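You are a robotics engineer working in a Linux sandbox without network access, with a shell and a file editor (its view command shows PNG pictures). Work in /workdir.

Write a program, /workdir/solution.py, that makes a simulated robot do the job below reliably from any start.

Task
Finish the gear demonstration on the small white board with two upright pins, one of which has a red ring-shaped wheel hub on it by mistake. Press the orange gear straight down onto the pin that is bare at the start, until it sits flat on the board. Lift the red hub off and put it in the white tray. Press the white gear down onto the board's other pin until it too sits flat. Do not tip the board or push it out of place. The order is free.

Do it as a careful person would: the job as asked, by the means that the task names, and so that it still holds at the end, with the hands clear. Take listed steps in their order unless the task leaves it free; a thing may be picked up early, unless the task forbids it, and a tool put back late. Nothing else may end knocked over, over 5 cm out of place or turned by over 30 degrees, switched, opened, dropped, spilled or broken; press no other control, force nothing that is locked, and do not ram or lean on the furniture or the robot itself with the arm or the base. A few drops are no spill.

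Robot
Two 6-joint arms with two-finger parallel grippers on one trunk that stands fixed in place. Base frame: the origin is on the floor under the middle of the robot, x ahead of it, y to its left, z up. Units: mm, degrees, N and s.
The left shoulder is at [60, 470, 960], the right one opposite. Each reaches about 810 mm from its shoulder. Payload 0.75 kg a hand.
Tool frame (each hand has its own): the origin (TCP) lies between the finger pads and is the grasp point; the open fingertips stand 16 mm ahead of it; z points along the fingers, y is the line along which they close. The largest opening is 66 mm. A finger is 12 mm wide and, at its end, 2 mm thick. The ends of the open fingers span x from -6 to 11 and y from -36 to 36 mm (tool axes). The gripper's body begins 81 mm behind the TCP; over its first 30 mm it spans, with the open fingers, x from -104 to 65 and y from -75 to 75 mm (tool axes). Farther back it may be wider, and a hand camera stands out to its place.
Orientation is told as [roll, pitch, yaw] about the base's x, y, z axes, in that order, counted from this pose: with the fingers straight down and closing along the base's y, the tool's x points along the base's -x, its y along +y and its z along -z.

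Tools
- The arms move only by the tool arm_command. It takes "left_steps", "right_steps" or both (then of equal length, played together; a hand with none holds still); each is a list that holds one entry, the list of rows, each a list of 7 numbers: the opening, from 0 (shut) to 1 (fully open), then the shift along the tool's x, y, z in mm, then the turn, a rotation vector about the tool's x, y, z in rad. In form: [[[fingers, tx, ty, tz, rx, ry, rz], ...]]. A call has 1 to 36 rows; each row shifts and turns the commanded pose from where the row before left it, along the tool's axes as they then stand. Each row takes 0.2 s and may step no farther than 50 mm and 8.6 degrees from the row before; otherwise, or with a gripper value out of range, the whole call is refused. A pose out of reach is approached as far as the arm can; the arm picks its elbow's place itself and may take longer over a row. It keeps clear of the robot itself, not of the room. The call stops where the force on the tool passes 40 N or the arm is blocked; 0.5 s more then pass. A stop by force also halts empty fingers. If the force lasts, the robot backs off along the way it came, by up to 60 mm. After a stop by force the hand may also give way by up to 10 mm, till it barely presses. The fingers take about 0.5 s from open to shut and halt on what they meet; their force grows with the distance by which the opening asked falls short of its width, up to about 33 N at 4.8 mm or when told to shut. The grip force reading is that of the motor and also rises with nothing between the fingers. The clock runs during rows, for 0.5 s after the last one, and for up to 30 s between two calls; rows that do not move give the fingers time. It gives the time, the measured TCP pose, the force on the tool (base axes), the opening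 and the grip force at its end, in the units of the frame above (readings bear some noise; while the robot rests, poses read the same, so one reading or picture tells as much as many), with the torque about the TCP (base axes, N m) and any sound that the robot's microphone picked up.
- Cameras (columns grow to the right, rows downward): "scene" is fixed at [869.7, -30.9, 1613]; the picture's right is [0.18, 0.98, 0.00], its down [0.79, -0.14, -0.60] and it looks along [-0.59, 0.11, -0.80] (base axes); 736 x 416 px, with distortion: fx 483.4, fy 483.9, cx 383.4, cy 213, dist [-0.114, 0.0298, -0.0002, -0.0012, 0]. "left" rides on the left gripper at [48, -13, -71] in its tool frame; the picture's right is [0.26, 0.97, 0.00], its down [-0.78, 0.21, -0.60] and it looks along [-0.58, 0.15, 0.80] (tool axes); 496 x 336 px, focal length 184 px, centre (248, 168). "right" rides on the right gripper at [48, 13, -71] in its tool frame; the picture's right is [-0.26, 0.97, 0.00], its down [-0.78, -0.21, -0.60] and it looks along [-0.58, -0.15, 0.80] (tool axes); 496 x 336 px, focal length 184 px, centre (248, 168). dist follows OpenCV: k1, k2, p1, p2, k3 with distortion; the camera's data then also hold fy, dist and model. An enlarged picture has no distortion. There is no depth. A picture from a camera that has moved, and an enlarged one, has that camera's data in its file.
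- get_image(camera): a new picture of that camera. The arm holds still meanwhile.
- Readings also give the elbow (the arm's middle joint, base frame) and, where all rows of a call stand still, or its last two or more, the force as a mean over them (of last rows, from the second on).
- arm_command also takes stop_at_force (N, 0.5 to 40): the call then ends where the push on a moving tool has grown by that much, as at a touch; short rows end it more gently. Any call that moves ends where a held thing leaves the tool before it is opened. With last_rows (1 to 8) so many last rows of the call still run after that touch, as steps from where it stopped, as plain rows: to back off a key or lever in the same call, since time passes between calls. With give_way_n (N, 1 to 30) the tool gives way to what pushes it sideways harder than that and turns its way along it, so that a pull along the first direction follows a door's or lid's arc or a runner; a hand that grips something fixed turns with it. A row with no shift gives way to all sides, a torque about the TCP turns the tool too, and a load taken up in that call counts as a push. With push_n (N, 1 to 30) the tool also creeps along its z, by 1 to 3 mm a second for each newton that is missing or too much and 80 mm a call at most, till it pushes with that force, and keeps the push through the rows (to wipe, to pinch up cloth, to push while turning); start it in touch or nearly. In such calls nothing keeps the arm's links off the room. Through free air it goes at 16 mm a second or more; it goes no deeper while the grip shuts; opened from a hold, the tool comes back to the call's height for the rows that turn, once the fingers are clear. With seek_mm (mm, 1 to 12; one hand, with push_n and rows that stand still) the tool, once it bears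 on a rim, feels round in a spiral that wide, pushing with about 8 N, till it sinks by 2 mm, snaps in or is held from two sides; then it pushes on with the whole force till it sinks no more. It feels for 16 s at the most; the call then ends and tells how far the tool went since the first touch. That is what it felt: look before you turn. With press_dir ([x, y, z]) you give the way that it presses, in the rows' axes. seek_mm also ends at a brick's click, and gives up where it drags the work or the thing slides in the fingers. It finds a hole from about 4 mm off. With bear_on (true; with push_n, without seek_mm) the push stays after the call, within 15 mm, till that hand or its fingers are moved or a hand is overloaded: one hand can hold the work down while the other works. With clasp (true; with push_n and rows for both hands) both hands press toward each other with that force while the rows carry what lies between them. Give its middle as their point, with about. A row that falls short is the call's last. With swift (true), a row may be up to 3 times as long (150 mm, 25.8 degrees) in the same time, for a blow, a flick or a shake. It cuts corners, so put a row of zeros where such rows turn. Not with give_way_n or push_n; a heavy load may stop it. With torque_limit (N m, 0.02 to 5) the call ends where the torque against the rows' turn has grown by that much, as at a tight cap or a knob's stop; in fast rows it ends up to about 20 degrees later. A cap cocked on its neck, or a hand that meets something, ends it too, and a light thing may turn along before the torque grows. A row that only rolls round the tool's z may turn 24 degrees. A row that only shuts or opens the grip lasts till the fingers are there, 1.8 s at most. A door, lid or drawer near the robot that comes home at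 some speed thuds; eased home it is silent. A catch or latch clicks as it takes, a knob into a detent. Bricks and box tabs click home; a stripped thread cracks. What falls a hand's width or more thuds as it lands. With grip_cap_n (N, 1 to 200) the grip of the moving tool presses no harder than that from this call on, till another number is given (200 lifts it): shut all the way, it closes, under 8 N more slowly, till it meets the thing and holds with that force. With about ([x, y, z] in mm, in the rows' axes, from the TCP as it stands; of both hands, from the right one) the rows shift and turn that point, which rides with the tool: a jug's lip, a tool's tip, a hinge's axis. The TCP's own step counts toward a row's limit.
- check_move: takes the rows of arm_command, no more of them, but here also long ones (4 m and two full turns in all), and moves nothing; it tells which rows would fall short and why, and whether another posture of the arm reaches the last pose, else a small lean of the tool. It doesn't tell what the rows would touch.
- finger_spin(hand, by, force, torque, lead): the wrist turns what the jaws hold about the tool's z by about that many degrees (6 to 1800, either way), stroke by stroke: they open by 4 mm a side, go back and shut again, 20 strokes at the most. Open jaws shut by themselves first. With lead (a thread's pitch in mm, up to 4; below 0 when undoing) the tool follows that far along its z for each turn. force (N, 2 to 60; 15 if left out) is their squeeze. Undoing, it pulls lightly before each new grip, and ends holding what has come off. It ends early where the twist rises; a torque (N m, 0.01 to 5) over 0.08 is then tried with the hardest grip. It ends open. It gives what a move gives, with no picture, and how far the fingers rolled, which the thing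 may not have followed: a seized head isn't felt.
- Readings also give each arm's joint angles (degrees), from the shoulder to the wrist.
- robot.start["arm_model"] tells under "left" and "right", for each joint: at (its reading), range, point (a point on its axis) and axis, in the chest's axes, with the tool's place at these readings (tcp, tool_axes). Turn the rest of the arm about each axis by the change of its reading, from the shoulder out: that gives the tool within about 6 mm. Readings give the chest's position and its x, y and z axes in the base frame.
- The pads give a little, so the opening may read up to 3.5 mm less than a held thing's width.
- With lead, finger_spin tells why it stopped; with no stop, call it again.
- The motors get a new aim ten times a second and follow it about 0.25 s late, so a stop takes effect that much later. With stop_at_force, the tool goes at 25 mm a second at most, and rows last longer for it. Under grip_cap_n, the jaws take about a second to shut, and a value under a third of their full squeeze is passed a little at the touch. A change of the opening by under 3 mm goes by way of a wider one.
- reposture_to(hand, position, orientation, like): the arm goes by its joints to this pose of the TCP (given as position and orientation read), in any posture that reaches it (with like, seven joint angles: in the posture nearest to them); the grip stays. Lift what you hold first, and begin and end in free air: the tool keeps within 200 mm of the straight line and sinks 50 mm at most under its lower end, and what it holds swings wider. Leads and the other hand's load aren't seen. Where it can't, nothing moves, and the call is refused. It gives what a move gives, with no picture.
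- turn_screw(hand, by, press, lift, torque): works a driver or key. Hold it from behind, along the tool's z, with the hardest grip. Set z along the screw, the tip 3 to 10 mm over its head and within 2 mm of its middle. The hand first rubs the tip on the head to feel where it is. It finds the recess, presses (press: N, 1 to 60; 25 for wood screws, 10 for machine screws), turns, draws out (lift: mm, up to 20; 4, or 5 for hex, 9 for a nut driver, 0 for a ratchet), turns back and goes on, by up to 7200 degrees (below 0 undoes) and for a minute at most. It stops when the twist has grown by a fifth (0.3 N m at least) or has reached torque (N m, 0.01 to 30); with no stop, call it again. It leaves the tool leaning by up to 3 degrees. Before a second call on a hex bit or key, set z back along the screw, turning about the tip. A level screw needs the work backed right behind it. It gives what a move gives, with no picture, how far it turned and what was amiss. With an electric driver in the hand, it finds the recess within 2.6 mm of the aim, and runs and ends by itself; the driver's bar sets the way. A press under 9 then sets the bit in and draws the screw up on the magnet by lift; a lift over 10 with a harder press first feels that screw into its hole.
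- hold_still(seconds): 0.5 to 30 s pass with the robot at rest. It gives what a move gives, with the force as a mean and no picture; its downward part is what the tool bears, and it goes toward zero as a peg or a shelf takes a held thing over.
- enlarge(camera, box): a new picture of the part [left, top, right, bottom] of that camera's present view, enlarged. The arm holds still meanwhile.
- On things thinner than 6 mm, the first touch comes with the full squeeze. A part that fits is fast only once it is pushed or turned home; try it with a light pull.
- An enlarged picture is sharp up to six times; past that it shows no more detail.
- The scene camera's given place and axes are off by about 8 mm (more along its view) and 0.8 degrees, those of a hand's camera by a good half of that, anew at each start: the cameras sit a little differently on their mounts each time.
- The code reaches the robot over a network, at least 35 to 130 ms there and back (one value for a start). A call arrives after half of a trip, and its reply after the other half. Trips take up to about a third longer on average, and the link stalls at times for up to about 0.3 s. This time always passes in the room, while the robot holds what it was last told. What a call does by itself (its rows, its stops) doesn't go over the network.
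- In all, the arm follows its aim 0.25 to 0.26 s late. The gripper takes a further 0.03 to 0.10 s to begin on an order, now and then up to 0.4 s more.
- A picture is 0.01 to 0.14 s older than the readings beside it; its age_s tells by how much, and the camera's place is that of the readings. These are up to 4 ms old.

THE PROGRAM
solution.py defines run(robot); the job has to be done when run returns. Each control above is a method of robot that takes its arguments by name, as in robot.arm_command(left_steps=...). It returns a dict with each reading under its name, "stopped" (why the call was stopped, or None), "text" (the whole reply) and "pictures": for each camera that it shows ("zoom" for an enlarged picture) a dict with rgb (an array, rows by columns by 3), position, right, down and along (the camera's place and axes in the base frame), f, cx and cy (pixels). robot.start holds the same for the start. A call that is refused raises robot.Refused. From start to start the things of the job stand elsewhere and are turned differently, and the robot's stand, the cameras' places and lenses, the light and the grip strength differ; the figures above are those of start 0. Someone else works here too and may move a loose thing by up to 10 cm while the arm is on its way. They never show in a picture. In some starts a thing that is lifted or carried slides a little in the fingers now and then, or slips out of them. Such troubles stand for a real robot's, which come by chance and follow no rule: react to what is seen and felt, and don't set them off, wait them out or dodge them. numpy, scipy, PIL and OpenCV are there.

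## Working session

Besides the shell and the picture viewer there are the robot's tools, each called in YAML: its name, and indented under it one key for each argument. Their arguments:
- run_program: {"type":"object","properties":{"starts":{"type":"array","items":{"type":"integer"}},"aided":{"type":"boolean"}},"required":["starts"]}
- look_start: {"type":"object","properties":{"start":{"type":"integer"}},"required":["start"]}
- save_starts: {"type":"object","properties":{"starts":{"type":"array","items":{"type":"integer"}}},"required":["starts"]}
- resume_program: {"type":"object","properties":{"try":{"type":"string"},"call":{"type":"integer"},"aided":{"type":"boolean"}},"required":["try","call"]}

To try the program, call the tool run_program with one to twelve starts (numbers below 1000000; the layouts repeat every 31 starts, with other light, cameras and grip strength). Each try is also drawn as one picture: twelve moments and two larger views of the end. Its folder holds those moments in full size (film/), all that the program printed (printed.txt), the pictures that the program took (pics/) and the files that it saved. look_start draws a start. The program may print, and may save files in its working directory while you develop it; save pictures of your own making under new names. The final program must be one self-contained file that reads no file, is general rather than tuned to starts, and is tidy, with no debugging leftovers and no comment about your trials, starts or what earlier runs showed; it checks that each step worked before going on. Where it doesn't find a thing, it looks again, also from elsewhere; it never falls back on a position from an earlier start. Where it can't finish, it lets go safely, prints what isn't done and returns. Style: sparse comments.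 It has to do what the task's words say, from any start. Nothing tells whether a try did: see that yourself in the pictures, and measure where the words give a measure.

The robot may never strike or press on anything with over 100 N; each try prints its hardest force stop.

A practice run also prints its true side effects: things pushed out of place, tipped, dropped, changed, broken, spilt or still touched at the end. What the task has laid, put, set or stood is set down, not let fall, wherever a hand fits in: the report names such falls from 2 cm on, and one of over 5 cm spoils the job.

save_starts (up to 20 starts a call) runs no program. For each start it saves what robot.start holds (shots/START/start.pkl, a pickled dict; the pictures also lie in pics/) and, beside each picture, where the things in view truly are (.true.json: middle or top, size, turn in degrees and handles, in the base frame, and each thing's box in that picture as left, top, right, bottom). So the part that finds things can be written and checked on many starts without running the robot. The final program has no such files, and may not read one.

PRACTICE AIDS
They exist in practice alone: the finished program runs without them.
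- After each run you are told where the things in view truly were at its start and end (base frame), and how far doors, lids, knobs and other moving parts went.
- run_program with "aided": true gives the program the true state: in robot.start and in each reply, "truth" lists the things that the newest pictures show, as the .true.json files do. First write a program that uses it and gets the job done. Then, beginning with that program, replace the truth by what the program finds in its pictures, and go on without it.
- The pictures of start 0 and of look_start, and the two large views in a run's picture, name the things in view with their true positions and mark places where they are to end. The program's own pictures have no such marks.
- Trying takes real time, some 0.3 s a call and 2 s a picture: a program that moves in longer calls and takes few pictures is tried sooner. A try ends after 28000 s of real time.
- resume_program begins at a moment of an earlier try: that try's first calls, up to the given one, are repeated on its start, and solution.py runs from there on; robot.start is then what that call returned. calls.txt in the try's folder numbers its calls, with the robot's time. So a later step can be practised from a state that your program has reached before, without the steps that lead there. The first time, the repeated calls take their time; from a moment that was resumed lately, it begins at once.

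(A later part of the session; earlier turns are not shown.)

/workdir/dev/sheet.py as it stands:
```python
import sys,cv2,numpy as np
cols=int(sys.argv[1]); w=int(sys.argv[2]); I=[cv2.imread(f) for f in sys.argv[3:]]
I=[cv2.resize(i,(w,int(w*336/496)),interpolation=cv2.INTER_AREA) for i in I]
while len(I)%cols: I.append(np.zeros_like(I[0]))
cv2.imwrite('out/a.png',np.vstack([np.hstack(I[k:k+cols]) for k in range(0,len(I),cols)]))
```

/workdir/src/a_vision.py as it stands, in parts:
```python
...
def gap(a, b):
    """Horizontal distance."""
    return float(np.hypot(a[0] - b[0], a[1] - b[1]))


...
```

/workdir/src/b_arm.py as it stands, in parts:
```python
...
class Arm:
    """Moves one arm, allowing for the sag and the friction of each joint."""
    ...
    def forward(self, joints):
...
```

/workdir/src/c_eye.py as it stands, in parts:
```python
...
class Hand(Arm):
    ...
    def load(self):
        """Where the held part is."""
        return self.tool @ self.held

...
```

View /workdir/out/a.png

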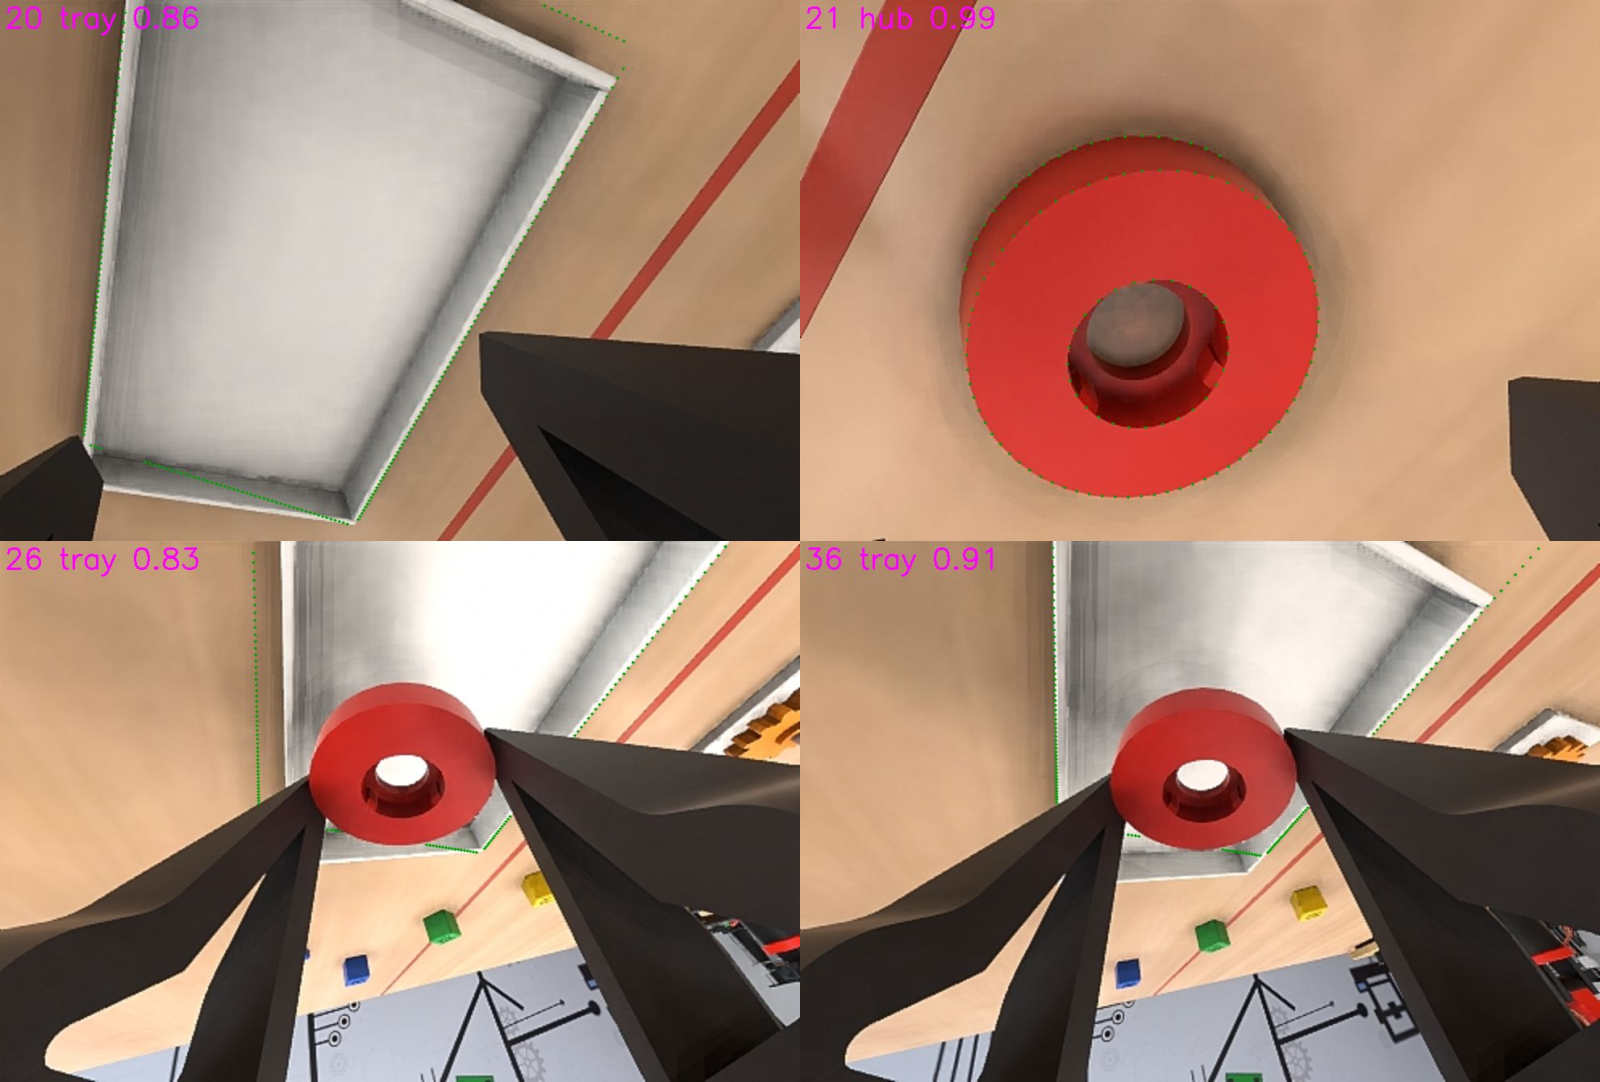

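```bash
cd /workdir && awk '/BRING white/{f=1} f' runs/010_start2/trace.txt | grep -v '#' | cut -c1-175 | head -100
```

```text
  99.1 BRING white
 102.8      r n9 tool [ 320.7 -401.4 1098.4] cmd-read [-3.8  0.1  5.6] F [13.6  5.1  6.5] w 65.9 move err [ 0.   -1.38  8.38] [ 0.2 -1.1  0.2]
 102.8 LOCATE left white
 105.0      l n8 tool [383.5 257.6 977. ] cmd-read [ 3.7 -3.8  8.1] F [-10.4   8.4  -2.8] w 65.6 move err [ 2.51  0.73 -0.9 ] [-0.2 -0.3 -0. ]
 105.0   in_place white False [-147.01  147.54   -8.  ] yaw -8.1 tilt 0.00
 105.0 PICK left white 10
 108.8      l n11 tool [382.3 272.  934.1] cmd-read [ 0.7 -1.9  2.7] F [2.1 0.3 6.4] w 61.6 settle err [-0.61  0.72 -0.59] [ 0.2 -0.2  0.1]
 110.5      l n5 tool [382.3 271.  921.1] cmd-read [ 0.7 -0.9  2.6] F [ 2.3 -0.3  7. ] w 61.6
 112.3      l n5 tool [382.2 270.6 920.2] cmd-read [ 0.8 -0.5  3.5] F [-4.3  3.8  2.5] w 48.0
 114.3      l n7 tool [381.7 269.8 963.4] cmd-read [ 2.5 -2.  19.5] F [  0.8  -1.1 -10.1] w 48.0 move err [-0.5 -0.8  0.3] [0.1 0.6 0.1]
 114.3 MOUNT left
 117.4      l n12 tool [524.1 119.7 959.1] cmd-read [ 2.  -1.8 12.6] F [-22.2  17.9  -6.6] w 48.0 move err [ 0.5   1.55 -3.02] [0.2 0.2 0.2]
 117.4   OVER board False load-goal [ 0.52  2.   30.87] tilt 0.27 held [ 3.94  0.46 19.77] rise 1.7 [ 0.5   1.31 -0.15]
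 117.4 LOCATE left board
 119.0      l n4 tool [496.1 118.2 980.5] cmd-read [-2.2  0.5 30.9] F [ 21.9 -16.1   3. ] w 48.0 move err [-0.11 -0.95 -7.1 ] [ 0.5  0.6 -0.4]
 120.5      l n4 tool [524.9 119.3 968.5] cmd-read [ 2.4  0.4 12.6] F [-23.7  18.   -6.4] w 48.0 move err [1.53 1.23 6.37] [-0.3 -0.7  0.4]
 120.5   OVER board False load-goal [ 1.59  1.72 40.12] tilt 0.58 held [ 3.97  0.46 19.77] rise 0.9 [ 0.53  1.26 -0.15]
 120.5 LOCATE left board
 122.0      l n4 tool [495.5 117.2 980.9] cmd-read [-1.6  0.  31.9] F [ 23.3 -17.3   5.2] w 48.0 move err [-0.29 -1.99 -6.79] [-0.   0.2 -0.1]
 123.5      l n4 tool [522.6 120.4 969.4] cmd-read [ 3.6  0.5 12.3] F [-21.5  16.1  -6.3] w 48.0 move err [-0.71  1.93  7.26] [ 0.1 -0.3  0.1]
 123.5   OVER board False load-goal [-0.49  2.41 40.92] tilt 0.23 held [ 3.94  0.46 19.78] rise 0.9 [ 0.43  1.39 -0.13]
 123.5 LOCATE left board
 125.1      l n4 tool [496.7 117.8 981.4] cmd-read [-1.8 -0.2 31.3] F [ 23.6 -18.6   4. ] w 48.0 move err [ 0.9  -1.74 -6.24] [0.1 0.2 0. ]
 128.0      l n4 tool [523.5 121.  968.9] cmd-read [ 2.6 -1.  12.1] F [-15.3  12.5  -3.2] w 48.0 move err [0.24 3.09 6.74] [-0.3 -0.3  0.3]
 128.0   OVER board False load-goal [ 0.16  3.59 40.64] tilt 0.30 held [ 3.97  0.47 19.75] rise 1.1 [ 0.49  1.28 -0.15]
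 128.0 LOCATE left board
 129.6      l n4 tool [496.7 115.7 980.7] cmd-read [-2.6  0.  31.9] F [ 23.3 -18.5   4.2] w 48.0 move err [ 0.93 -3.32 -6.98] [ 0.1  0.3 -0.4]
 131.1      l n4 tool [522.7 119.7 969. ] cmd-read [ 2.9  0.4 12.6] F [-22.9  18.   -6.9] w 48.0 move err [-0.81  1.71  6.82] [-0.1 -0.1  0.1]
 131.1   OVER board False load-goal [-1.1   1.82 40.86] tilt 0.23 held [ 3.98  0.42 19.74] rise 1.2 [ 0.56  1.18 -0.16]
 131.1 LOCATE left board
 132.7      l n4 tool [496.2 117.8 980.5] cmd-read [-1.8 -0.7 32.4] F [ 22.6 -18.9   5. ] w 48.0 move err [ 0.18 -1.24 -7.19] [0.  0.2 0.2]
 134.2      l n4 tool [523.6 119.6 969.8] cmd-read [ 2.3  0.5 12.3] F [-22.7  17.1  -6.7] w 48.0 move err [0.34 1.3  7.62] [ 0.  -0.4 -0. ]
 134.2   OVER board False load-goal [ 0.62  2.12 41.1 ] tilt 0.44 held [ 3.95  0.47 19.79] rise 1.1 [ 0.43  1.38 -0.13]
 134.2 LOCATE left board
 135.8      l n4 tool [496.1 118.  980.6] cmd-read [-2.5 -0.5 32.1] F [ 23.4 -19.8   4.9] w 48.0 move err [ 0.41 -1.4  -7.14] [-0.1  0.2 -0.1]
 137.3      l n4 tool [522.2 120.2 969.2] cmd-read [ 3.1 -0.  12.6] F [-23.   18.3  -6.2] w 48.0 move err [-1.17  1.92  7.08] [ 0.1 -0.   0.2]
 137.3   OVER board False load-goal [-1.3   2.45 41.11] tilt 0.07 held [ 3.96  0.44 19.78] rise 0.8 [ 0.46  1.38 -0.14]
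 137.3 LOCATE left board
 138.8      l n4 tool [496.2 117.5 980.5] cmd-read [-1.6 -0.6 32.4] F [ 23.9 -18.5   4.4] w 48.0 move err [ 0.26 -1.84 -7.08] [-0.1  0.4 -0.2]
 141.8      l n4 tool [523.8 120.2 969.4] cmd-read [ 2.4 -0.2 12.7] F [-22.3  16.3  -6.8] w 48.0 move err [0.45 1.92 7.27] [ 0.1 -0.6 -0.1]
 141.8   OVER board False load-goal [ 0.4   2.15 41.05] tilt 0.55 held [ 4.01  0.42 19.74] rise 1.0 [ 0.57  1.34 -0.16]
 141.8 LOCATE left board
 143.4      l n4 tool [495.9 116.7 980.9] cmd-read [-2.   0.1 32.2] F [ 15.5 -13.9   1.1] w 48.0 move err [ 0.11 -2.69 -6.77] [0.1 0.5 0.1]
 144.9      l n4 tool [523.6 120.2 970.2] cmd-read [ 2.5  0.4 11.8] F [-22.4  16.4  -6.9] w 48.0 move err [0.05 1.95 8.05] [-0.  -0.5  0.1]
 144.9   OVER board False load-goal [ 0.29  2.33 41.66] tilt 0.48 held [ 4.01  0.44 19.75] rise 1.1 [ 0.45  1.36 -0.14]
 144.9 LOCATE left board
 146.5      l n4 tool [496.1 116.7 979.9] cmd-read [-2.   0.6 32.4] F [ 22.9 -18.5   3.5] w 48.0 move err [ 0.16 -2.65 -7.82] [ 0.   0.5 -0.2]
 148.1      l n4 tool [523.  120.6 968.9] cmd-read [ 2.9  0.3 13.2] F [-22.4  17.   -6.8] w 48.0 move err [-0.31  2.55  6.79] [-0.1 -0.6  0. ]
 148.1   OVER board False load-goal [-0.14  2.95 40.4 ] tilt 0.61 held [ 4.01  0.47 19.8 ] rise 0.8 [ 0.42  1.36 -0.13]
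 148.1 LOCATE left board
 149.7      l n4 tool [495.4 117.3 981.5] cmd-read [-1.2 -0.2 32.1] F [ 23.8 -18.8   4.1] w 48.0 move err [-0.3  -1.91 -6.18] [0.3 0.6 0.3]
 153.1      l n4 tool [524.4 120.4 969.7] cmd-read [ 2.2  0.1 12.2] F [-20.1  15.9  -5.5] w 48.0 move err [1.13 2.09 7.5 ] [-0.4 -0.4 -0. ]
 153.1   OVER board False load-goal [ 1.11  2.47 41.19] tilt 0.41 held [ 4.01  0.44 19.72] rise 0.8 [ 0.49  1.34 -0.15]
 153.1 LOCATE left board
 154.7      l n4 tool [495.9 118.  980.1] cmd-read [-2.3 -0.9 32.5] F [ 22.7 -18.2   5.1] w 48.0 move err [ 0.22 -1.44 -7.61] [ 0.3  0.5 -0. ]
 156.3      l n4 tool [522.7 119.9 969.4] cmd-read [ 3.  -0.4 12.9] F [-22.   17.7  -7.3] w 48.0 move err [-0.68  1.84  7.24] [ 0.  -0.5  0.2]
 156.3   OVER board False load-goal [-0.79  2.34 41.1 ] tilt 0.48 held [ 4.    0.46 19.78] rise 0.9 [ 0.51  1.29 -0.15]
 156.3 LOCATE left board
 157.9      l n4 tool [495.7 115.2 981.4] cmd-read [-1.4  1.2 32. ] F [ 16.6 -14.4   1.5] w 48.0 move err [-0.07 -3.94 -6.35] [-0.2  0.3 -0.6]
 161.3      l n4 tool [523.3 122.3 968.6] cmd-read [ 2.7 -0.4 13.2] F [-19.5  16.1  -4.9] w 48.0 move err [0.41 3.61 6.43] [ 0.2 -0.4  0.3]
 161.3   OVER board False load-goal [ 0.15  4.07 40.05] tilt 0.34 held [ 4.03  0.47 19.76] rise 0.9 [ 0.25  1.77 -0.1 ]
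 161.3 LOCATE left board
 162.9      l n4 tool [496.3 116.8 980.9] cmd-read [-2.6  0.5 32.6] F [ 22.5 -17.2   2.6] w 48.0 move err [ 0.96 -3.   -6.78] [-0.3  0.5  0.1]
 165.9      l n4 tool [521.7 121.4 969. ] cmd-read [ 3.9 -0.6 13.5] F [-21.4  16.1  -5.4] w 48.0 move err [-1.78  3.11  6.89] [ 0.1 -0.5  0. ]
 165.9   OVER board False load-goal [-1.68  3.42 40.92] tilt 0.48 held [ 4.02  0.45 19.76] rise 1.1 [ 0.43  1.45 -0.13]
 165.9 LOCATE left board
 167.6      l n4 tool [497.  116.3 982.5] cmd-read [-1.8  0.2 32.8] F [ 23.1 -19.7   5. ] w 48.0 move err [ 1.13 -3.11 -5.16] [-0.1  0.3 -0.2]
 169.1      l n4 tool [524.  120.9 970.2] cmd-read [ 2.4 -0.5 12.5] F [-23.2  18.5  -7.1] w 48.0 move err [0.47 2.88 8.06] [-0.1 -0.3  0.4]
 169.1   OVER board False load-goal [ 0.16  3.07 41.96] tilt 0.23 held [ 4.07  0.47 19.76] rise 1.2 [ 0.45  1.34 -0.14]
 169.1 LOCATE left board
 170.6      l n4 tool [495.7 116.9 980.5] cmd-read [-1.7 -0.5 32.4] F [ 23.2 -19.6   4.7] w 48.0 move err [-0.25 -2.2  -7.16] [ 0.2  0.4 -0.1]
 172.3      l n4 tool [524.3 120.9 969.7] cmd-read [ 2.  -0.7 12.4] F [-19.   14.6  -5.1] w 48.0 move err [0.85 2.44 7.58] [-0.3 -0.5  0.2]
 172.3   OVER board False load-goal [ 1.06  3.02 41.36] tilt 0.56 held [ 4.04  0.45 19.79] rise 0.9 [ 0.41  1.46 -0.13]
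 172.3 LOCATE left board
 173.8      l n4 tool [494.5 115.8 981.7] cmd-read [-1.   0.9 31.1] F [ 15.5 -11.7   0.1] w 48.0 move err [-1.28 -3.82 -5.98] [ 0.2  0.3 -0.5]
 175.3      l n4 tool [523.9 120.6 968.2] cmd-read [ 2.9  0.2 12.8] F [-22.7  17.6  -7.3] w 48.0 move err [0.45 2.77 6.06] [ 0.  -0.3  0.4]
 175.3   OVER board False load-goal [ 0.3   3.3  40.04] tilt 0.22 held [ 4.07  0.45 19.74] rise 0.8 [ 0.53  1.22 -0.15]
 175.3 LOCATE left board
 176.9      l n4 tool [496.4 117.2 980. ] cmd-read [-2.  -0.3 32.9] F [ 24.1 -18.3   5.5] w 48.0 move err [ 0.53 -1.71 -7.63] [-0.   0.4 -0.2]
 178.8      l n4 tool [523.8 120.9 969.9] cmd-read [ 2.3 -0.7 12.8] F [-12.6   9.7  -2.5] w 48.0 move err [0.22 2.65 7.73] [-0.1 -0.5  0.3]
 178.8   OVER board False load-goal [ 0.22  2.65 41.77] tilt 0.50 held [ 4.08  0.46 19.78] rise 0.7 [ 0.45  1.34 -0.14]
 178.8 LOCATE left board
 180.4      l n4 tool [496.9 116.3 981.4] cmd-read [-2.9  0.1 31.9] F [ 18.9 -14.3   1.6] w 48.0 move err [ 0.99 -3.08 -6.35] [ 0.   0.3 -0.3]
 183.4      l n4 tool [522.8 119.9 969. ] cmd-read [ 2.5  0.5 12.8] F [-23.   17.5  -7.4] w 48.0 move err [-0.7   1.63  6.83] [-0.1 -0.1 -0. ]
 183.4   OVER board False load-goal [-1.02  2.04 40.65] tilt 0.16 held [ 4.07  0.47 19.81] rise 1.0 [ 0.54  1.31 -0.15]
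 183.4 LOCATE left board
 184.9      l n4 tool [495.9 117.6 980.2] cmd-read [-2.1 -0.  32.8] F [ 24.  -18.    4.8] w 48.0 move err [-0.   -1.75 -7.46] [0.3 0.3 0.1]
 188.0      l n4 tool [522.4 120.2 969.3] cmd-read [ 3.4  0.4 13.3] F [-12.4   8.9  -1.9] w 48.0 move err [-0.94  1.89  7.05] [-0.3 -0.3  0.2]
 188.0   OVER board False load-goal [-0.96  2.19 40.88] tilt 0.33 held [ 4.1   0.45 19.77] rise 1.1 [ 0.41  1.43 -0.13]
 188.0 LOCATE left board
 189.5      l n4 tool [497.1 117.1 981.6] cmd-read [-2.4  0.3 32.2] F [ 24.  -18.6   5.1] w 48.0 move err [ 1.38 -2.32 -6.13] [ 0.1  0.3 -0.2]
 191.1      l n4 tool [523.5 120.4 968.7] cmd-read [ 2.3  0.2 13.4] F [-22.5  18.6  -6.1] w 48.0 move err [0.02 2.28 6.54] [ 0.  -0.5  0.3]
 191.1   OVER board False load-goal [ 0.32  2.66 40.27] tilt 0.48 held [ 4.09  0.47 19.77] rise 0.8 [ 0.54  1.33 -0.15]
 191.1 LOCATE left board
 192.6      l n4 tool [495.5 116.6 980.9] cmd-read [-1.8  0.5 32.7] F [ 22.7 -17.5   5.2] w 48.0 move err [-0.3  -2.64 -6.79] [ 0.2  0.4 -0.2]
 194.6      l n4 tool [523.9 119.8 969.6] cmd-read [ 2.1  1.3 12.9] F [ 4.6 -4.1  5.7] w 48.0 move err [0.67 1.46 7.46] [-0.3 -0.4  0.2]
 194.6   OVER board False load-goal [ 0.88  1.87 41.53] tilt 0.56 held [ 4.1   0.46 19.74] rise 0.9 [ 0.42  1.44 -0.13]
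 194.6 LOCATE left board
 196.2      l n4 tool [495.  118.6 981.3] cmd-read [-1.8 -0.2 31.9] F [ 24.  -18.4   5.3] w 48.0 move err [-0.54 -0.89 -6.4 ] [0.1 0.6 0. ]
 197.7      l n4 tool [522.8 120.2 968.6] cmd-read [ 3.3  0.5 13.2] F [-14.2  12.   -3.4] w 48.0 move err [-0.62  1.72  6.49] [ 0.  -0.2  0.1]
```

```bash
cd /workdir && awk '$1>117 && $1<125' runs/010_start2/trace.txt | grep '#'; awk '$1>200' runs/010_start2/trace.txt | cut -c1-175 | grep -v ' n[0-9]* tool' | head -70
```

```text
 117.4   #31 white q 0.98 s 0.22 [523.92 120.75 938.87] yaw -0.9 tilt 0.27 d [ 0.  0. -0.] 0.0s
 117.4   #32 board q 0.99 s 29.98 [495.3  119.75 900.61] yaw -2.2 tilt 0.06 d [-0.1 -0.1  0.6] 0.0s
 119.0   #33 board q 0.87 s 0.12 [495.06 119.84 900.79] yaw -2.2 tilt 0.06 d [-0.3 -0.   0.8] 0.0s
 120.5   #34 white q 0.98 s 0.21 [524.73 120.36 948.12] yaw -0.7 tilt 0.58 d [-0.  0. -0.] 0.0s
 120.5   #35 board q 0.99 s 29.97 [495.08 119.74 900.1 ] yaw -2.3 tilt 0.07 d [-0.  -0.   0.1] 0.0s
 122.0   #36 board q 0.91 s 0.14 [495.07 119.94 900.  ] yaw -2.2 tilt 0.17 d [-0.   0.2  0. ] 0.0s
 123.5   #37 white q 0.94 s 0.20 [522.61 121.53 948.92] yaw -1.0 tilt 0.23 d [ 0. -0.  0.] 0.0s
 123.5   #38 board q 0.97 s 29.97 [495.   119.84 899.91] yaw -2.3 tilt 0.08 d [-0.  -0.3 -0.1] 0.0s
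 200.8   #100 white q 0.93 s 0.21 [523.57 120.69 949.03] yaw -0.8 tilt 0.30 d [ 0. -0. -0.] 0.0s
 200.8   #101 board q 0.99 s 29.98 [495.14 119.75 899.9 ] yaw -2.3 tilt 0.05 d [ 0.  -0.1 -0.1] 0.0s
 200.8   OVER board False load-goal [ 0.38  1.98 41.03] tilt 0.30 held [ 4.1   0.46 19.76] rise 0.9 [ 0.51  1.34 -0.15]
 200.8 LOCATE left board
 202.4   #102 board q 0.88 s 0.14 [495.12 119.77 899.96] yaw -2.2 tilt 0.08 d [-0. -0. -0.] 0.0s
 204.0   #103 white q 0.98 s 0.20 [522.57 121.16 948.84] yaw -0.9 tilt 0.26 d [ 0.   0.  -0.1] 0.0s
 204.0   #104 board q 1.00 s 29.97 [495.17 119.71 900.08] yaw -2.3 tilt 0.13 d [ 0.  -0.2  0.1] 0.0s
 204.0   OVER board False load-goal [-0.66  2.35 40.84] tilt 0.26 held [ 4.08  0.47 19.83] rise 0.9 [ 0.44  1.37 -0.14]
 204.0 LOCATE left board
 205.5   #105 board q 0.83 s 0.14 [495.16 119.97 900.  ] yaw -2.2 tilt 0.07 d [-0.   0.1 -0. ] 2.0s
 205.5 !! FAIL in mount the white gear did not find its pin
 205.5 LET_GO left
 205.5 SET_DOWN left [372.86 256.   900.  ] yaw 0.0 tilt 0.00
 210.4   #106 white q 0.98 s 0.11 [371.56 256.98 947.45] yaw -15.0 tilt 0.73 d [-0.1  0.   0. ] 0.0s
 215.4 RELEASE left
 222.1 LOCATE left white
 223.0   #107 white q 1.00 s 0.11 [375.09 255.93 898.65] yaw -14.8 tilt 0.20 d [ 0.6  0.3 -1.3] 0.0s
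 223.0   in_place white False [-153.19  130.86   -8.  ] yaw -12.6 tilt 0.00
 223.0 PICK left white 10
 225.9   #108 white q 0.99 s 0.09 [375.03 255.83 900.58] yaw -14.9 tilt 0.01 d [-0.1  0.2  0.6] 0.0s
 232.4   #109 white q 0.99 s 0.10 [375.36 254.82 943.02] yaw -14.9 tilt 0.34 d [ 0.3 -0.4  0.5] 0.0s
 232.4 MOUNT left
 235.5   #110 white q 0.99 s 0.14 [523.39 121.17 940.95] yaw -24.1 tilt 0.44 d [-0. -0. -0.] 0.0s
 235.5   #111 board q 0.87 s 0.17 [494.71 120.38 900.69] yaw -2.2 tilt 0.39 d [-0.4  0.3  0.7] 0.0s
 235.5   OVER board True load-goal [ 0.67  2.15 32.2 ] tilt 0.52 held [ 5.4   0.47 19.63] rise 0.9 [ 0.87  1.11 -0.22]
 238.2   #112 white q 0.98 s 0.14 [523.66 119.56 926.47] yaw -23.6 tilt 0.13 d [0. 0. 0.] 0.0s
 238.2   #113 board q 0.84 s 0.14 [494.73 120.04 899.88] yaw -2.2 tilt 0.04 d [ 0.1  0.1 -0.1] 0.0s
 238.2   OVER board True load-goal [ 0.95  0.61 18.57] tilt 0.09 held [ 5.42  0.5  19.62] rise 1.0 [ 0.9   1.14 -0.22]
 241.2   #114 white q 0.99 s 0.14 [523.05 119.82 928.22] yaw -23.7 tilt 0.09 d [-0.  0.  0.] 0.0s
 241.2   #115 board q 0.79 s 0.13 [494.52 120.06 900.01] yaw -2.2 tilt 0.02 d [-0.2  0.   0. ] 1.7s
 241.2   OVER board True load-goal [ 0.51  0.85 20.22] tilt 0.08 held [ 5.42  0.49 19.59] rise 1.0 [ 0.9   1.12 -0.22]
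 245.4   #116 white q 0.99 s 0.14 [522.9  119.37 927.68] yaw -23.1 tilt 0.24 d [ 0. -0. -0.] 0.0s
 245.4   #117 board q 0.88 s 0.13 [494.77 120.11 900.06] yaw -2.2 tilt 0.06 d [0.2 0.1 0.1] 0.0s
 245.4   OVER board True load-goal [ 0.13  0.31 19.63] tilt 0.30 held [ 5.4  0.5 19.6] rise 1.0 [ 0.85  1.14 -0.21]
 249.0   #118 white q 0.92 s 0.16 [522.42 118.56 907.1 ] yaw -23.1 tilt 0.15 d [-0.  0.  0.] 0.0s
 249.0   #119 board q 0.88 s 0.08 [494.29 120.04 899.74] yaw -2.2 tilt 0.07 d [-0.5 -0.1 -0.3] 0.0s
 249.0   OVER board True load-goal [ 0.15 -0.41 -0.6 ] tilt 0.16 held [ 5.41  0.49 19.59] rise 1.3 [ 0.82  1.08 -0.21]
 249.0 RELEASE left
 253.2   in_place white True [ 0.15 -0.41 -0.6 ] yaw -20.9 tilt 0.16
 253.2 CHECK left white
 255.0   #120 board q 0.91 s 0.06 [493.77 118.84 900.22] yaw -2.1 tilt 0.40 d [-0.6 -1.2  0.2] 0.0s
 255.0   #121 white q 0.99 s 0.30 [522.52 118.04 906.29] yaw -23.0 tilt 0.01 d [ 0.4 -0.2 -1.1] 0.0s
 255.0   in_place white True [ 0.57 -0.61 -1.71] yaw -20.9 tilt 0.01
```

```bash
cd /workdir && python dev/sheet.py 2 800 runs/010_start2/fit032.jpg runs/010_start2/fit033.jpg runs/010_start2/fit113.jpg runs/010_start2/fit120.jpg; awk '/BRING white/{f=1} f' runs/010_start3/trace.txt | grep -E 'board q|OVER' | cut -c1-150 | head -12; awk '/BRING white/{f=1} f' runs/010_start0/trace.txt | grep -E 'OVER|!!|PICK|MOUNT' | cut -c1-150 | head -30
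```

```text
 135.1   #36 board q 0.98 s 29.61 [481.51 103.03 900.52] yaw -3.7 tilt 0.87 d [-0.7  0.7  0.5] 0.0s
 135.1   OVER board False load-goal [ 0.39  1.08 36.27] tilt 0.07 held [ 3.83  0.36 20.07] rise 0.9 [ 2.03  0.89 -0.52]
 137.0   #37 board q 0.83 s 0.14 [480.11 103.88 900.23] yaw -3.6 tilt 0.24 d [-2.1  1.5  0.2] 0.3s
 139.1   #39 board q 1.00 s 29.64 [479.56 102.91 900.38] yaw -3.7 tilt 0.83 d [-0.6 -0.6  0.4] 0.0s
 139.1   OVER board False load-goal [-0.25  0.49 40.5 ] tilt 0.47 held [ 3.96  0.37 19.89] rise 0.7 [ 2.18  0.72 -0.57]
 141.0   #40 board q 0.77 s 0.14 [479.97 103.18 900.07] yaw -3.6 tilt 0.05 d [-0.2 -0.4  0.1] 1.6s
 144.2   #42 board q 1.00 s 29.58 [479.38 102.85 900.33] yaw -3.7 tilt 0.90 d [-0.5 -0.3  0.3] 0.0s
 144.2   OVER board False load-goal [ 0.64  1.54 39.91] tilt 0.71 held [ 3.85  0.37 20.06] rise 0.6 [ 2.23  0.71 -0.58]
 146.0   #43 board q 0.75 s 0.14 [480.18 103.05 899.92] yaw -3.6 tilt 0.13 d [ 0.3 -0.1 -0.1] 1.8s
 149.6   #45 board q 1.00 s 29.56 [480.05 102.94 900.19] yaw -3.7 tilt 0.92 d [-0.3 -0.1  0.2] 0.0s
 149.6   OVER board False load-goal [-0.06  1.23 41.13] tilt 0.50 held [ 4.01  0.34 19.9 ] rise 0.7 [ 2.14  0.62 -0.56]
 151.4   #46 board q 0.75 s 0.14 [480.39 103.12 899.89] yaw -3.6 tilt 0.10 d [ 0.   0.1 -0.1] 2.1s
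 106.2 PICK left white 25
 117.7 MOUNT left
 120.6   OVER board False load-goal [-1.25 -0.64 29.44] tilt 0.26 held [ 5.87  0.52 21.56] rise 7.4 [-1.81 -4.84  0.25]
 123.8   OVER board False load-goal [ 0.69 -1.27 39.64] tilt 0.63 held [ 5.92  0.5  21.44] rise 6.9 [-2.06 -4.94  0.35]
 127.9   OVER board False load-goal [-0.7   0.45 39.04] tilt 0.50 held [ 5.95  0.49 21.41] rise 6.8 [-2.23 -4.89  0.43]
 132.0   OVER board False load-goal [-0.61  0.42 38.85] tilt 0.18 held [ 5.94  0.51 21.46] rise 6.8 [-2.01 -5.07  0.34]
 136.0   OVER board False load-goal [-1.92  1.08 38.3 ] tilt 0.31 held [ 6.    0.49 21.37] rise 6.6 [-1.9  -5.11  0.3 ]
 140.2   OVER board False load-goal [-0.77  0.71 38.47] tilt 0.29 held [ 5.98  0.5  21.41] rise 6.7 [-1.98 -5.01  0.32]
 144.2   OVER board False load-goal [-1.09  0.05 38.06] tilt 0.17 held [ 6.    0.5  21.41] rise 6.5 [-1.82 -5.19  0.26]
 148.6   OVER board False load-goal [-0.23  0.78 37.92] tilt 0.35 held [ 5.98  0.52 21.46] rise 6.7 [-1.92 -4.88  0.3 ]
 153.5   OVER board False load-goal [-0.77 -0.2  38.68] tilt 0.20 held [ 6.01  0.52 21.45] rise 6.8 [-2.4  -4.85  0.49]
 158.0   OVER board False load-goal [-1.86  1.19 38.58] tilt 0.11 held [ 5.99  0.53 21.5 ] rise 6.7 [-2.15 -4.91  0.39]
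 162.6   OVER board False load-goal [-0.93  0.34 38.17] tilt 0.10 held [ 5.99  0.53 21.51] rise 6.6 [-2.01 -4.94  0.34]
 167.3 !! FAIL in mount a place is out of reach
 185.8 PICK left white 35
 198.2 MOUNT left
 201.5   OVER board True load-goal [-0.04 -6.49 29.97] tilt 1.23 held [ 8.16  0.59 20.07] rise 8.9 [ 0.99 -6.38 -0.98]
 204.8   OVER board True load-goal [ 0.61 -1.9  18.88] tilt 0.27 held [ 8.16  0.6  20.08] rise 9.0 [ 1.01 -5.94 -0.99]
 209.6   OVER board True load-goal [-1.15 -0.7  17.43] tilt 0.30 held [ 8.16  0.6  20.08] rise 9.0 [ 1.05 -5.83 -1.01]
 214.4   OVER board True load-goal [ 1.45 -0.55 19.16] tilt 0.09 held [ 8.17  0.59 20.05] rise 9.1 [ 1.08 -5.84 -1.03]
 219.3   OVER board True load-goal [-0.07  0.02 19.79] tilt 0.16 held [ 8.18  0.59 20.03] rise 8.8 [ 1.25 -5.79 -1.13]
 225.6   OVER board True load-goal [24.73 -2.26 21.66] tilt 2.33 held [ 8.15  0.59 20.11] rise 9.5 [-0.62 -5.27  0.05]
 228.1   OVER board True load-goal [ 2.01  5.58 28.53] tilt 1.97 held [ 8.27  0.6  20.02] rise 8.0 [-2.07 -4.84  0.97]
 231.3   OVER board True load-goal [-0.62  0.79 23.12] tilt 0.02 held [ 8.25  0.6  20.07] rise 7.3 [-2.05 -4.66  0.95]
 234.1   OVER board True load-goal [ 1.01  0.19 20.23] tilt 0.58 held [ 8.23  0.6  20.1 ] rise 7.5 [-2.24 -4.03  1.06]
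 238.4   OVER board True load-goal [-0.02  0.49 20.46] tilt 0.20 held [ 8.26  0.57 20.  ] rise 7.5 [-2.26 -4.    1.07]
 242.3   OVER board True load-goal [ 0.44 -0.73 -0.14] tilt 0.45 held [ 8.29  0.58 20.01] rise 7.3 [-2.44 -3.95  1.19]
```

View /workdir/out/a.png

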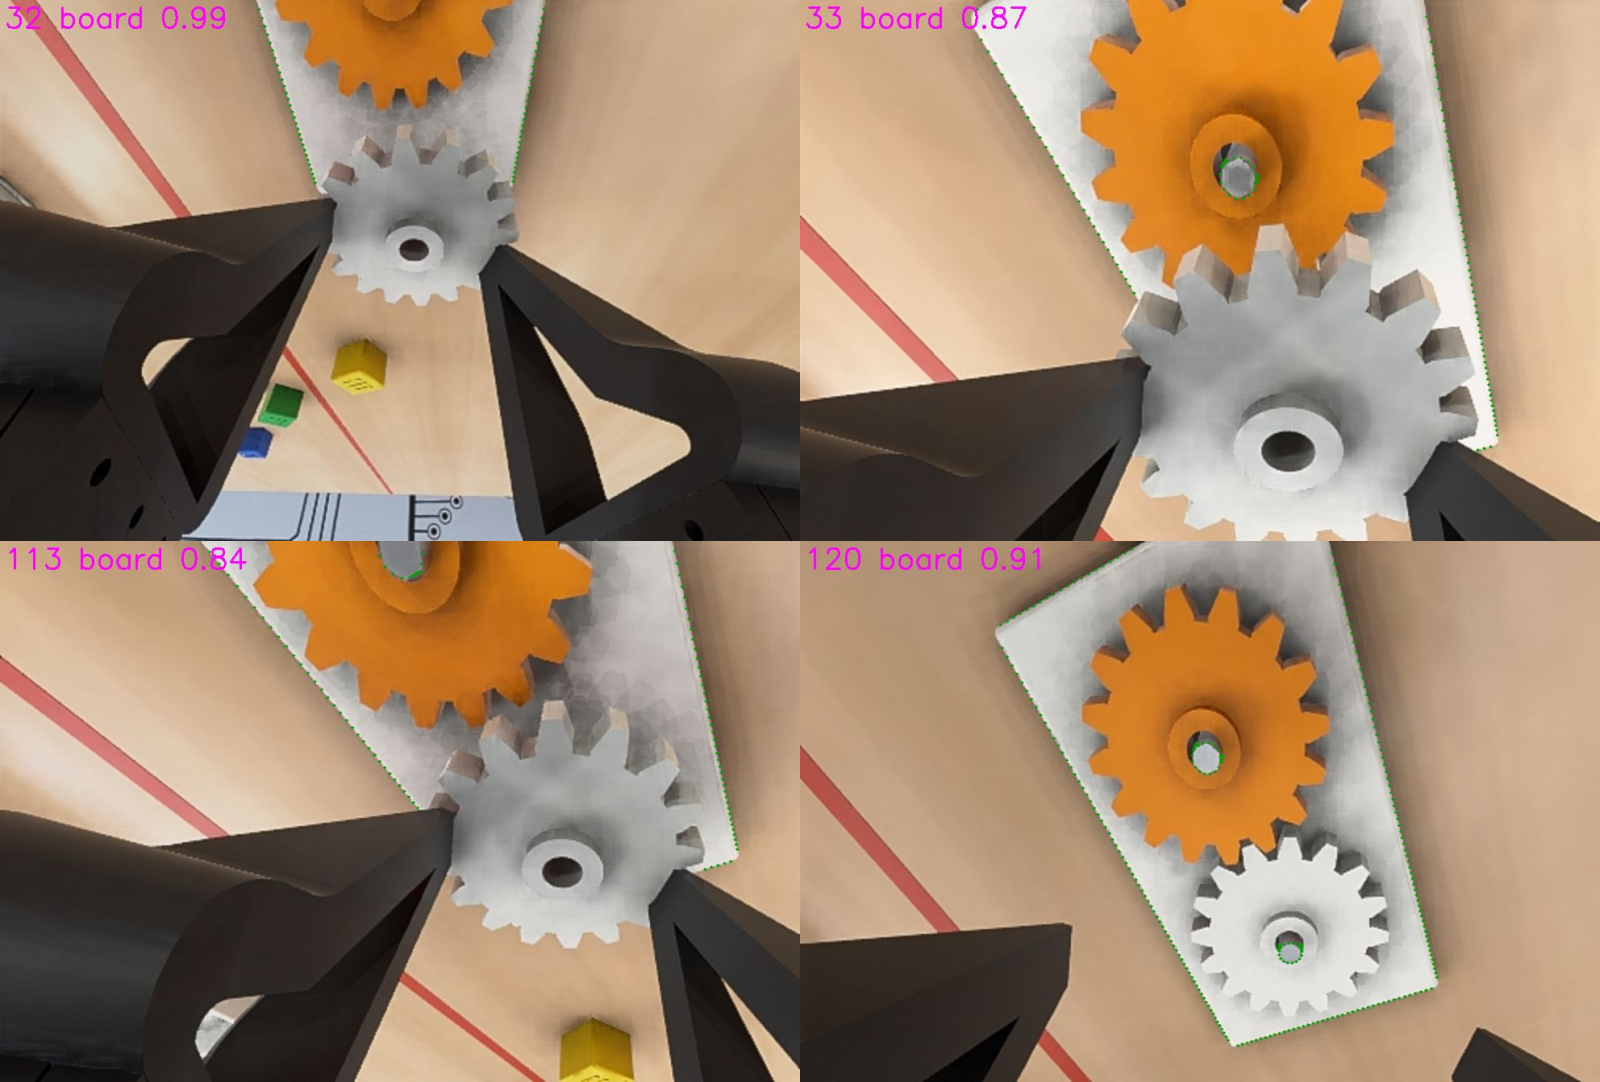

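```bash
cd /workdir && ls shots/0 shots/0/pics; python - <<'E'
import json,glob,numpy as np
f=glob.glob('shots/0/pics/*scene*.true.json')[0]
d=json.load(open(f))
print(type(d)); 
T=d if isinstance(d,list) else d.get('things',d)
for t in T: print(t)
E
```

```text
shots/0:
pics
start.pkl

shots/0/pics:
000_left.json
000_left.png
000_left.true.json
000_right.json
000_right.png
000_right.true.json
000_scene.json
000_scene.png
000_scene.true.json
<class 'dict'>
{'name': 'bored gear', 'centre': [468.0, 84.0, 904.0], 'size': [50.0, 50.0, 9.0], 'yaw': -20.0, 'tilt': 0, 'foot_top_z': [900.0, 909.0], 'box': [392, 248, 428, 282]}
{'name': 'first gear pin', 'top': [533.0, 170.0, 908.0], 'size': [20.0, 20.0], 'yaw': -90.0}
{'name': 'wheel hub', 'centre': [591.0, 166.0, 913.0], 'size': [52.0, 52.0, 11.0], 'yaw': 0.0, 'tilt': 0, 'foot_top_z': [908.0, 919.0], 'box': [461, 303, 495, 338]}
{'name': 'white sorting tray', 'top': [553.0, -70.0, 903.0], 'size': [156.0, 106.0], 'yaw': 0.0}
{'name': 'bored gear', 'centre': [425.0, 253.0, 904.0], 'size': [50.0, 50.0, 9.0], 'yaw': 84.0, 'tilt': 0, 'foot_top_z': [900.0, 909.0], 'box': [480, 214, 515, 245]}
{'name': 'second gear pin', 'top': [591.0, 170.0, 908.0], 'size': [20.0, 20.0], 'yaw': -90.0}
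{'name': 'gear board', 'centre': [563.0, 170.0, 913.0], 'size': [140.0, 80.0, 26.0], 'yaw': 0.0, 'tilt': 0, 'foot_top_z': [900.0, 926.0], 'box': [439, 264, 512, 353]}
{'name': 'sorting tray', 'centre': [553.0, -70.0, 911.0], 'size': [170.0, 120.0, 22.0], 'yaw': 0.0, 'tilt': 0, 'foot_top_z': [900.0, 922.0], 'box': [282, 268, 372, 387]}
{'name': 'second island drawer', 'centre': [486.0, 351.0, 784.0], 'handles': [[336.0, 351.0, 730.0]], 'moves': 'slides', 'axis': [-1.0, 0.0, 0.0], 'now': 0.0, 'shut_open': [0.0, 312.0]}
{'name': 'third island drawer', 'centre': [486.0, -233.0, 784.0], 'handles': [[336.0, -233.0, 730.0]], 'moves': 'slides', 'axis': [-1.0, 0.0, 0.0], 'now': 0.0, 'shut_open': [0.0, 312.0]}
```

```bash
cd /workdir && cat dev/off.py; python - <<'E'
import pickle,numpy as np
np.set_printoptions(precision=2,suppress=True,linewidth=200)
for s in range(4):
    L=pickle.load(open(f'runs/010_start{s}/log.pkl','rb'))['lags']
    print(s,len(L))
for side,q,lag,play,err in L[:40]:
    print(side[0],np.degrees(q).round(0),np.degrees(lag),play)
E
```

```text
import glob,pickle,sys,os,time
for f in sorted(glob.glob('/workdir/src/*.py')): exec(compile(open(f).read(),f,'exec'))
exec(open('/workdir/dev/hooks.py').read())
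def load(run):
    L=pickle.load(open(glob.glob(f'/workdir/runs/{run}*/log.pkl')[0],'rb'))
    return [(View(e['pic'],Pose(*e['cam'])),Pose(*e['tool'])) for e in L]
os.makedirs('/workdir/out/f',exist_ok=True); os.chdir('/workdir/out/f')
for f in glob.glob('*.jpg'): os.remove(f)
0 74
1 44
2 93
3 96
l [ 16. -20. 105.  -0.  90.   0.] [-0.67 -1.52 -0.01  0.59 -0.68 -0.67] [-1. -1.  1.  1. -1. -1.]
r [ 15. -21. 105.   0.  90.  -0.] [-0.03 -1.2  -0.17  0.22 -0.22  0.07] [-1. -1.  1.  1. -1. -1.]
l [40. 31. 52.  0. 82.  0.] [-0.15  0.05 -1.93  0.47  0.77 -0.7 ] [ 1.  1. -1.  1.  1. -1.]
l [52. 24. 75. -2. 71.  1.] [ 0.12 -2.58 -0.75 -0.    0.2  -0.21] [ 1. -1.  1. -1. -1.  1.]
l [55. 18. 82. -3. 69.  1.] [ 0.17 -2.49 -0.58  0.04  0.02 -0.13] [ 1.   -1.    1.   -0.81 -1.    1.  ]
l [55. 22. 84. -2. 63.  1.] [ 0.2  -0.22 -0.69 -0.03  0.21  0.35] [ 1.  1.  1.  1. -1.  1.]
l [55. 22. 80. -2. 68.  1.] [ 0.06 -2.57 -1.13  0.01  0.34 -0.21] [ 1. -1. -1.  1.  1. -1.]
l [45. 31. 64. -5. 74. 14.] [-0.26 -0.66 -0.98 -0.04  0.33 -0.01] [-1.  1. -1. -1.  1.  1.]
l [45. 31. 68. -4. 71. 14.] [ 0.07 -0.42 -0.63  0.18  0.07  0.17] [ 1.  1.  1.  1. -1.  1.]
l [45. 31. 67. -4. 71. 14.] [ 0.   -0.38 -0.34  0.32 -0.05  0.02] [ 1.  1.  1.  1. -1.  1.]
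l [45. 31. 67. -4. 71. 14.] [ 0.07 -0.47 -0.35  0.29 -0.07  0.08] [ 1.  1.  1.  1. -1.  1.]
l [45. 32. 67. -4. 72. 14.] [ 0.03 -2.95 -0.97  0.27  0.21 -0.33] [ 1. -1. -1.  1.  1. -1.]
l [42. 31. 51. -2. 87.  0.] [-0.09 -0.48 -1.05  0.03  0.12 -0.37] [-1.  1. -1.  1.  1. -1.]
l [40. 38. 50. -3. 81.  1.] [-0.15 -0.41 -1.18 -0.06 -0.06  0.13] [-1.    1.   -1.   -1.   -1.    0.98]
l [41. 38. 58. -3. 69.  1.] [ 0.11 -0.52 -0.42  0.3  -0.03  0.16] [ 1.  1.  1.  1. -1.  1.]
l [41. 38. 54. -2. 73.  1.] [ 0.1  -2.9  -1.09  0.17  0.24 -0.59] [ 1. -1. -1.  1.  1. -1.]
l [56. 35. 59. -2. 70. -2.] [-0.01 -1.52 -0.38  0.13 -0.3  -0.55] [ 1.  1. -1.  1. -1. -1.]
l [56. 34. 65. -2. 66. -2.] [-0.05 -3.01 -0.89  0.01  0.07 -0.34] [-0.31 -1.   -1.   -0.15  1.   -0.92]
l [56. 29. 53. -2. 82. -2.] [-0.19 -2.45 -1.28  0.14  0.36 -0.27] [-0.53 -1.   -1.    1.    1.   -1.  ]
l [ 17. -21. 105.  -3.  89.   2.] [-0.7  -1.74  0.29  0.45 -0.08 -0.61] [-1. -1.  1.  1.  1. -1.]
r [37. 29. 56.  0. 86.  0.] [ 0.22 -0.03 -1.28  0.04  0.55 -0.04] [ 1.  1. -1.  1.  1. -1.]
r [55. 33. 58.  2. 75. -1.] [ 0.2  -0.21 -0.63 -0.05 -0.55 -0.28] [ 1.  1. -1.  1. -1. -1.]
r [55. 38. 60.  2. 69. -1.] [ 0.11 -0.12 -0.57 -0.03  0.12  0.44] [ 1.  1.  1.  1. -1.  1.]
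r [55. 38. 54.  1. 75. -0.] [ 0.13 -2.7  -1.14 -0.14  0.3   0.  ] [ 1.   -1.   -1.    0.18  1.    1.  ]
r [38. 25. 73.  2. 67. -4.] [-0.06 -2.95  0.52 -0.05 -0.74  0.05] [-1. -1.  1.  1. -1. -1.]
r [38. 25. 73.  2. 68. -3.] [-0.13 -0.35 -0.56  0.03  0.1   0.16] [-1.  1. -1.  1.  1.  1.]
r [38. 26. 76.  2. 64. -4.] [ 0.05 -2.42 -1.07 -0.12  0.27  0.14] [-1.   -1.   -1.   -0.06  1.    1.  ]
r [38. 25. 60.  2. 86. -1.] [ 0.22 -0.06 -1.8  -0.03  0.86  0.24] [ 1.  1. -1. -1.  1.  1.]
r [ 14. -20. 104.   2.  91.  -1.] [-0.16 -1.44  0.12 -0.06  0.1   0.08] [-1. -1.  1.  1.  1. -1.]
l [28. 21. 79. -2. 70.  1.] [-0.17 -0.46 -0.91  0.23 -0.44 -0.66] [ 1.  1. -1.  1. -1. -1.]
l [29. 16. 85. -3. 68.  1.] [ 0.06 -2.7   0.33  0.12 -0.72 -0.11] [ 1.   -1.    1.   -1.   -1.    0.98]
l [29. 16. 95. -3. 53.  2.] [ 0.14 -0.29 -0.22  0.2  -0.19 -0.02] [ 1.  1.  1.  1. -1.  1.]
l [29. 15. 91. -3. 58.  2.] [-0.01 -2.51 -0.91  0.44  0.27 -0.57] [ 1. -1. -1.  1.  1. -1.]
l [42. 38. 53. -8. 75. 25.] [ 0.15 -0.64 -0.59 -0.19 -0.17  0.14] [ 1.  1. -1. -1.  1.  1.]
l [42. 31. 61. -2. 72.  1.] [-0.13 -3.   -0.08  0.15 -0.42 -0.42] [-1. -1.  1.  1. -1. -1.]
l [42. 37. 54. -8. 74. 23.] [ 0.17 -0.62 -0.94 -0.2   0.2   0.09] [ 1.  1. -1. -1.  1.  1.]
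l [42. 30. 62. -3. 71.  1.] [-0.22 -3.2   0.2   0.44 -0.51 -0.46] [-1. -1.  1.  1. -1. -1.]
l [42. 37. 55. -8. 74. 23.] [ 0.05 -0.44 -1.43 -0.11  0.66  0.12] [-0.51  1.   -1.   -1.    1.    1.  ]
l [42. 31. 62. -2. 71.  1.] [ 0.09 -3.23  0.23  0.19 -0.42 -0.36] [-0.19 -1.    1.    1.   -1.   -1.  ]
l [42. 37. 54. -8. 75. 23.] [ 0.07 -0.79 -0.66  0.12  0.09  0.13] [-0.12  1.   -1.   -1.    1.    1.  ]
```

```bash
cd /workdir && cat > dev/t_lag.py <<'E'
import pickle,numpy as np,sys,glob
np.set_printoptions(precision=2,suppress=True,linewidth=200)
for f in sorted(glob.glob('/workdir/src/*.py')): exec(compile(open(f).read(),f,'exec'))
class R: pass
for run in sorted(glob.glob(sys.argv[1])):
    s=int(run.split('start')[1])%31
    r=R(); r.start=pickle.load(open(f'shots/{s}/start.pkl','rb'))
    L=pickle.load(open(run+'/log.pkl','rb'))['lags']
    for side in ('left','right'):
        a=Arm(r,side)
        D=[l for l in L if l[0]==side]
        if len(D)<10: continue
        rr=np.array([gap(a.forward(l[1])[0].t,a.shoulder)/600 for l in D])
        lag=np.degrees([l[2] for l in D]); play=np.array([l[3] for l in D])
        out=[]
        for j in range(6):
            ok=abs(play[:,j])>0.95
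            if j==1: X=np.c_[rr,rr*play[:,j]]
            else: X=np.c_[np.ones(len(D)),play[:,j]]
            c=np.linalg.lstsq(X[ok],lag[ok,j],rcond=None)[0]
            out.append(f'{c} {np.std((X@c-lag[:,j])[ok]):.2f}')
        print(run[5:],side[0],len(D),' | '.join(out))
        if side=='left':
            for sg in (-1,1):
                ok=play[:,1]*sg>0.95
                print('   j1 play',sg,np.polyfit(rr[ok],lag[ok,1],1), rr.min().round(2),rr.max().round(2))
E
python dev/t_lag.py 'runs/010_start*'
```

```text
010_start0 l 64 [-0.04  0.17] 0.09 | [-1.52  1.19] 0.16 | [-0.89  0.42] 0.32 | [0.15 0.16] 0.16 | [0.14 0.15] 0.25 | [-0.    0.14] 0.23
   j1 play -1 [-2.67 -0.04] 0.44 1.06
   j1 play 1 [-0.62  0.28] 0.44 1.06
010_start0 r 10 [-0.03  0.17] 0.10 | [-1.32  1.25] 0.12 | [-0.92  0.46] 0.37 | [0.12 0.08] 0.12 | [ 0.04 -0.  ] 0.22 | [-0.13  0.13] 0.20
010_start1 l 18 [-0.14  0.19] 0.13 | [-1.64  1.21] 0.20 | [-0.59  0.56] 0.43 | [0.22 0.13] 0.17 | [-0.14  0.17] 0.29 | [-0.16  0.3 ] 0.18
   j1 play -1 [-2.52 -0.3 ] 0.45 1.05
   j1 play 1 [-5.78  5.28] 0.45 1.05
010_start1 r 26 [-0.04  0.14] 0.14 | [-1.59  1.25] 0.16 | [-0.81  0.38] 0.49 | [0.21 0.15] 0.15 | [0.18 0.11] 0.36 | [-0.02  0.15] 0.19
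010_start2 l 83 [-0.07  0.12] 0.09 | [-2.07  1.39] 0.21 | [-0.52  0.49] 0.33 | [0.08 0.15] 0.16 | [0.04 0.18] 0.22 | [-0.09  0.21] 0.18
   j1 play -1 [-2.84 -0.55] 0.44 1.01
   j1 play 1 [-1.05  0.36] 0.44 1.01
010_start2 r 10 [0.09 0.16] 0.10 | [-1.29  1.37] 0.15 | [-1.08  0.71] 0.24 | [-0.03  0.12] 0.13 | [0.29 0.3 ] 0.24 | [0.13 0.18] 0.20
010_start3 l 86 [-0.01  0.14] 0.15 | [-1.88  1.36] 0.23 | [-0.63  0.48] 0.37 | [0.1  0.15] 0.17 | [0.03 0.3 ] 0.25 | [-0.13  0.22] 0.19
   j1 play -1 [-2.94 -0.27] 0.44 0.97
   j1 play 1 [-1.65  1.07] 0.44 0.97
010_start3 r 10 [0.06 0.12] 0.06 | [-1.57  1.4 ] 0.16 | [-0.55  0.53] 0.41 | [-0.01  0.02] 0.09 | [0.01 0.36] 0.30 | [0.09 0.11] 0.14
```

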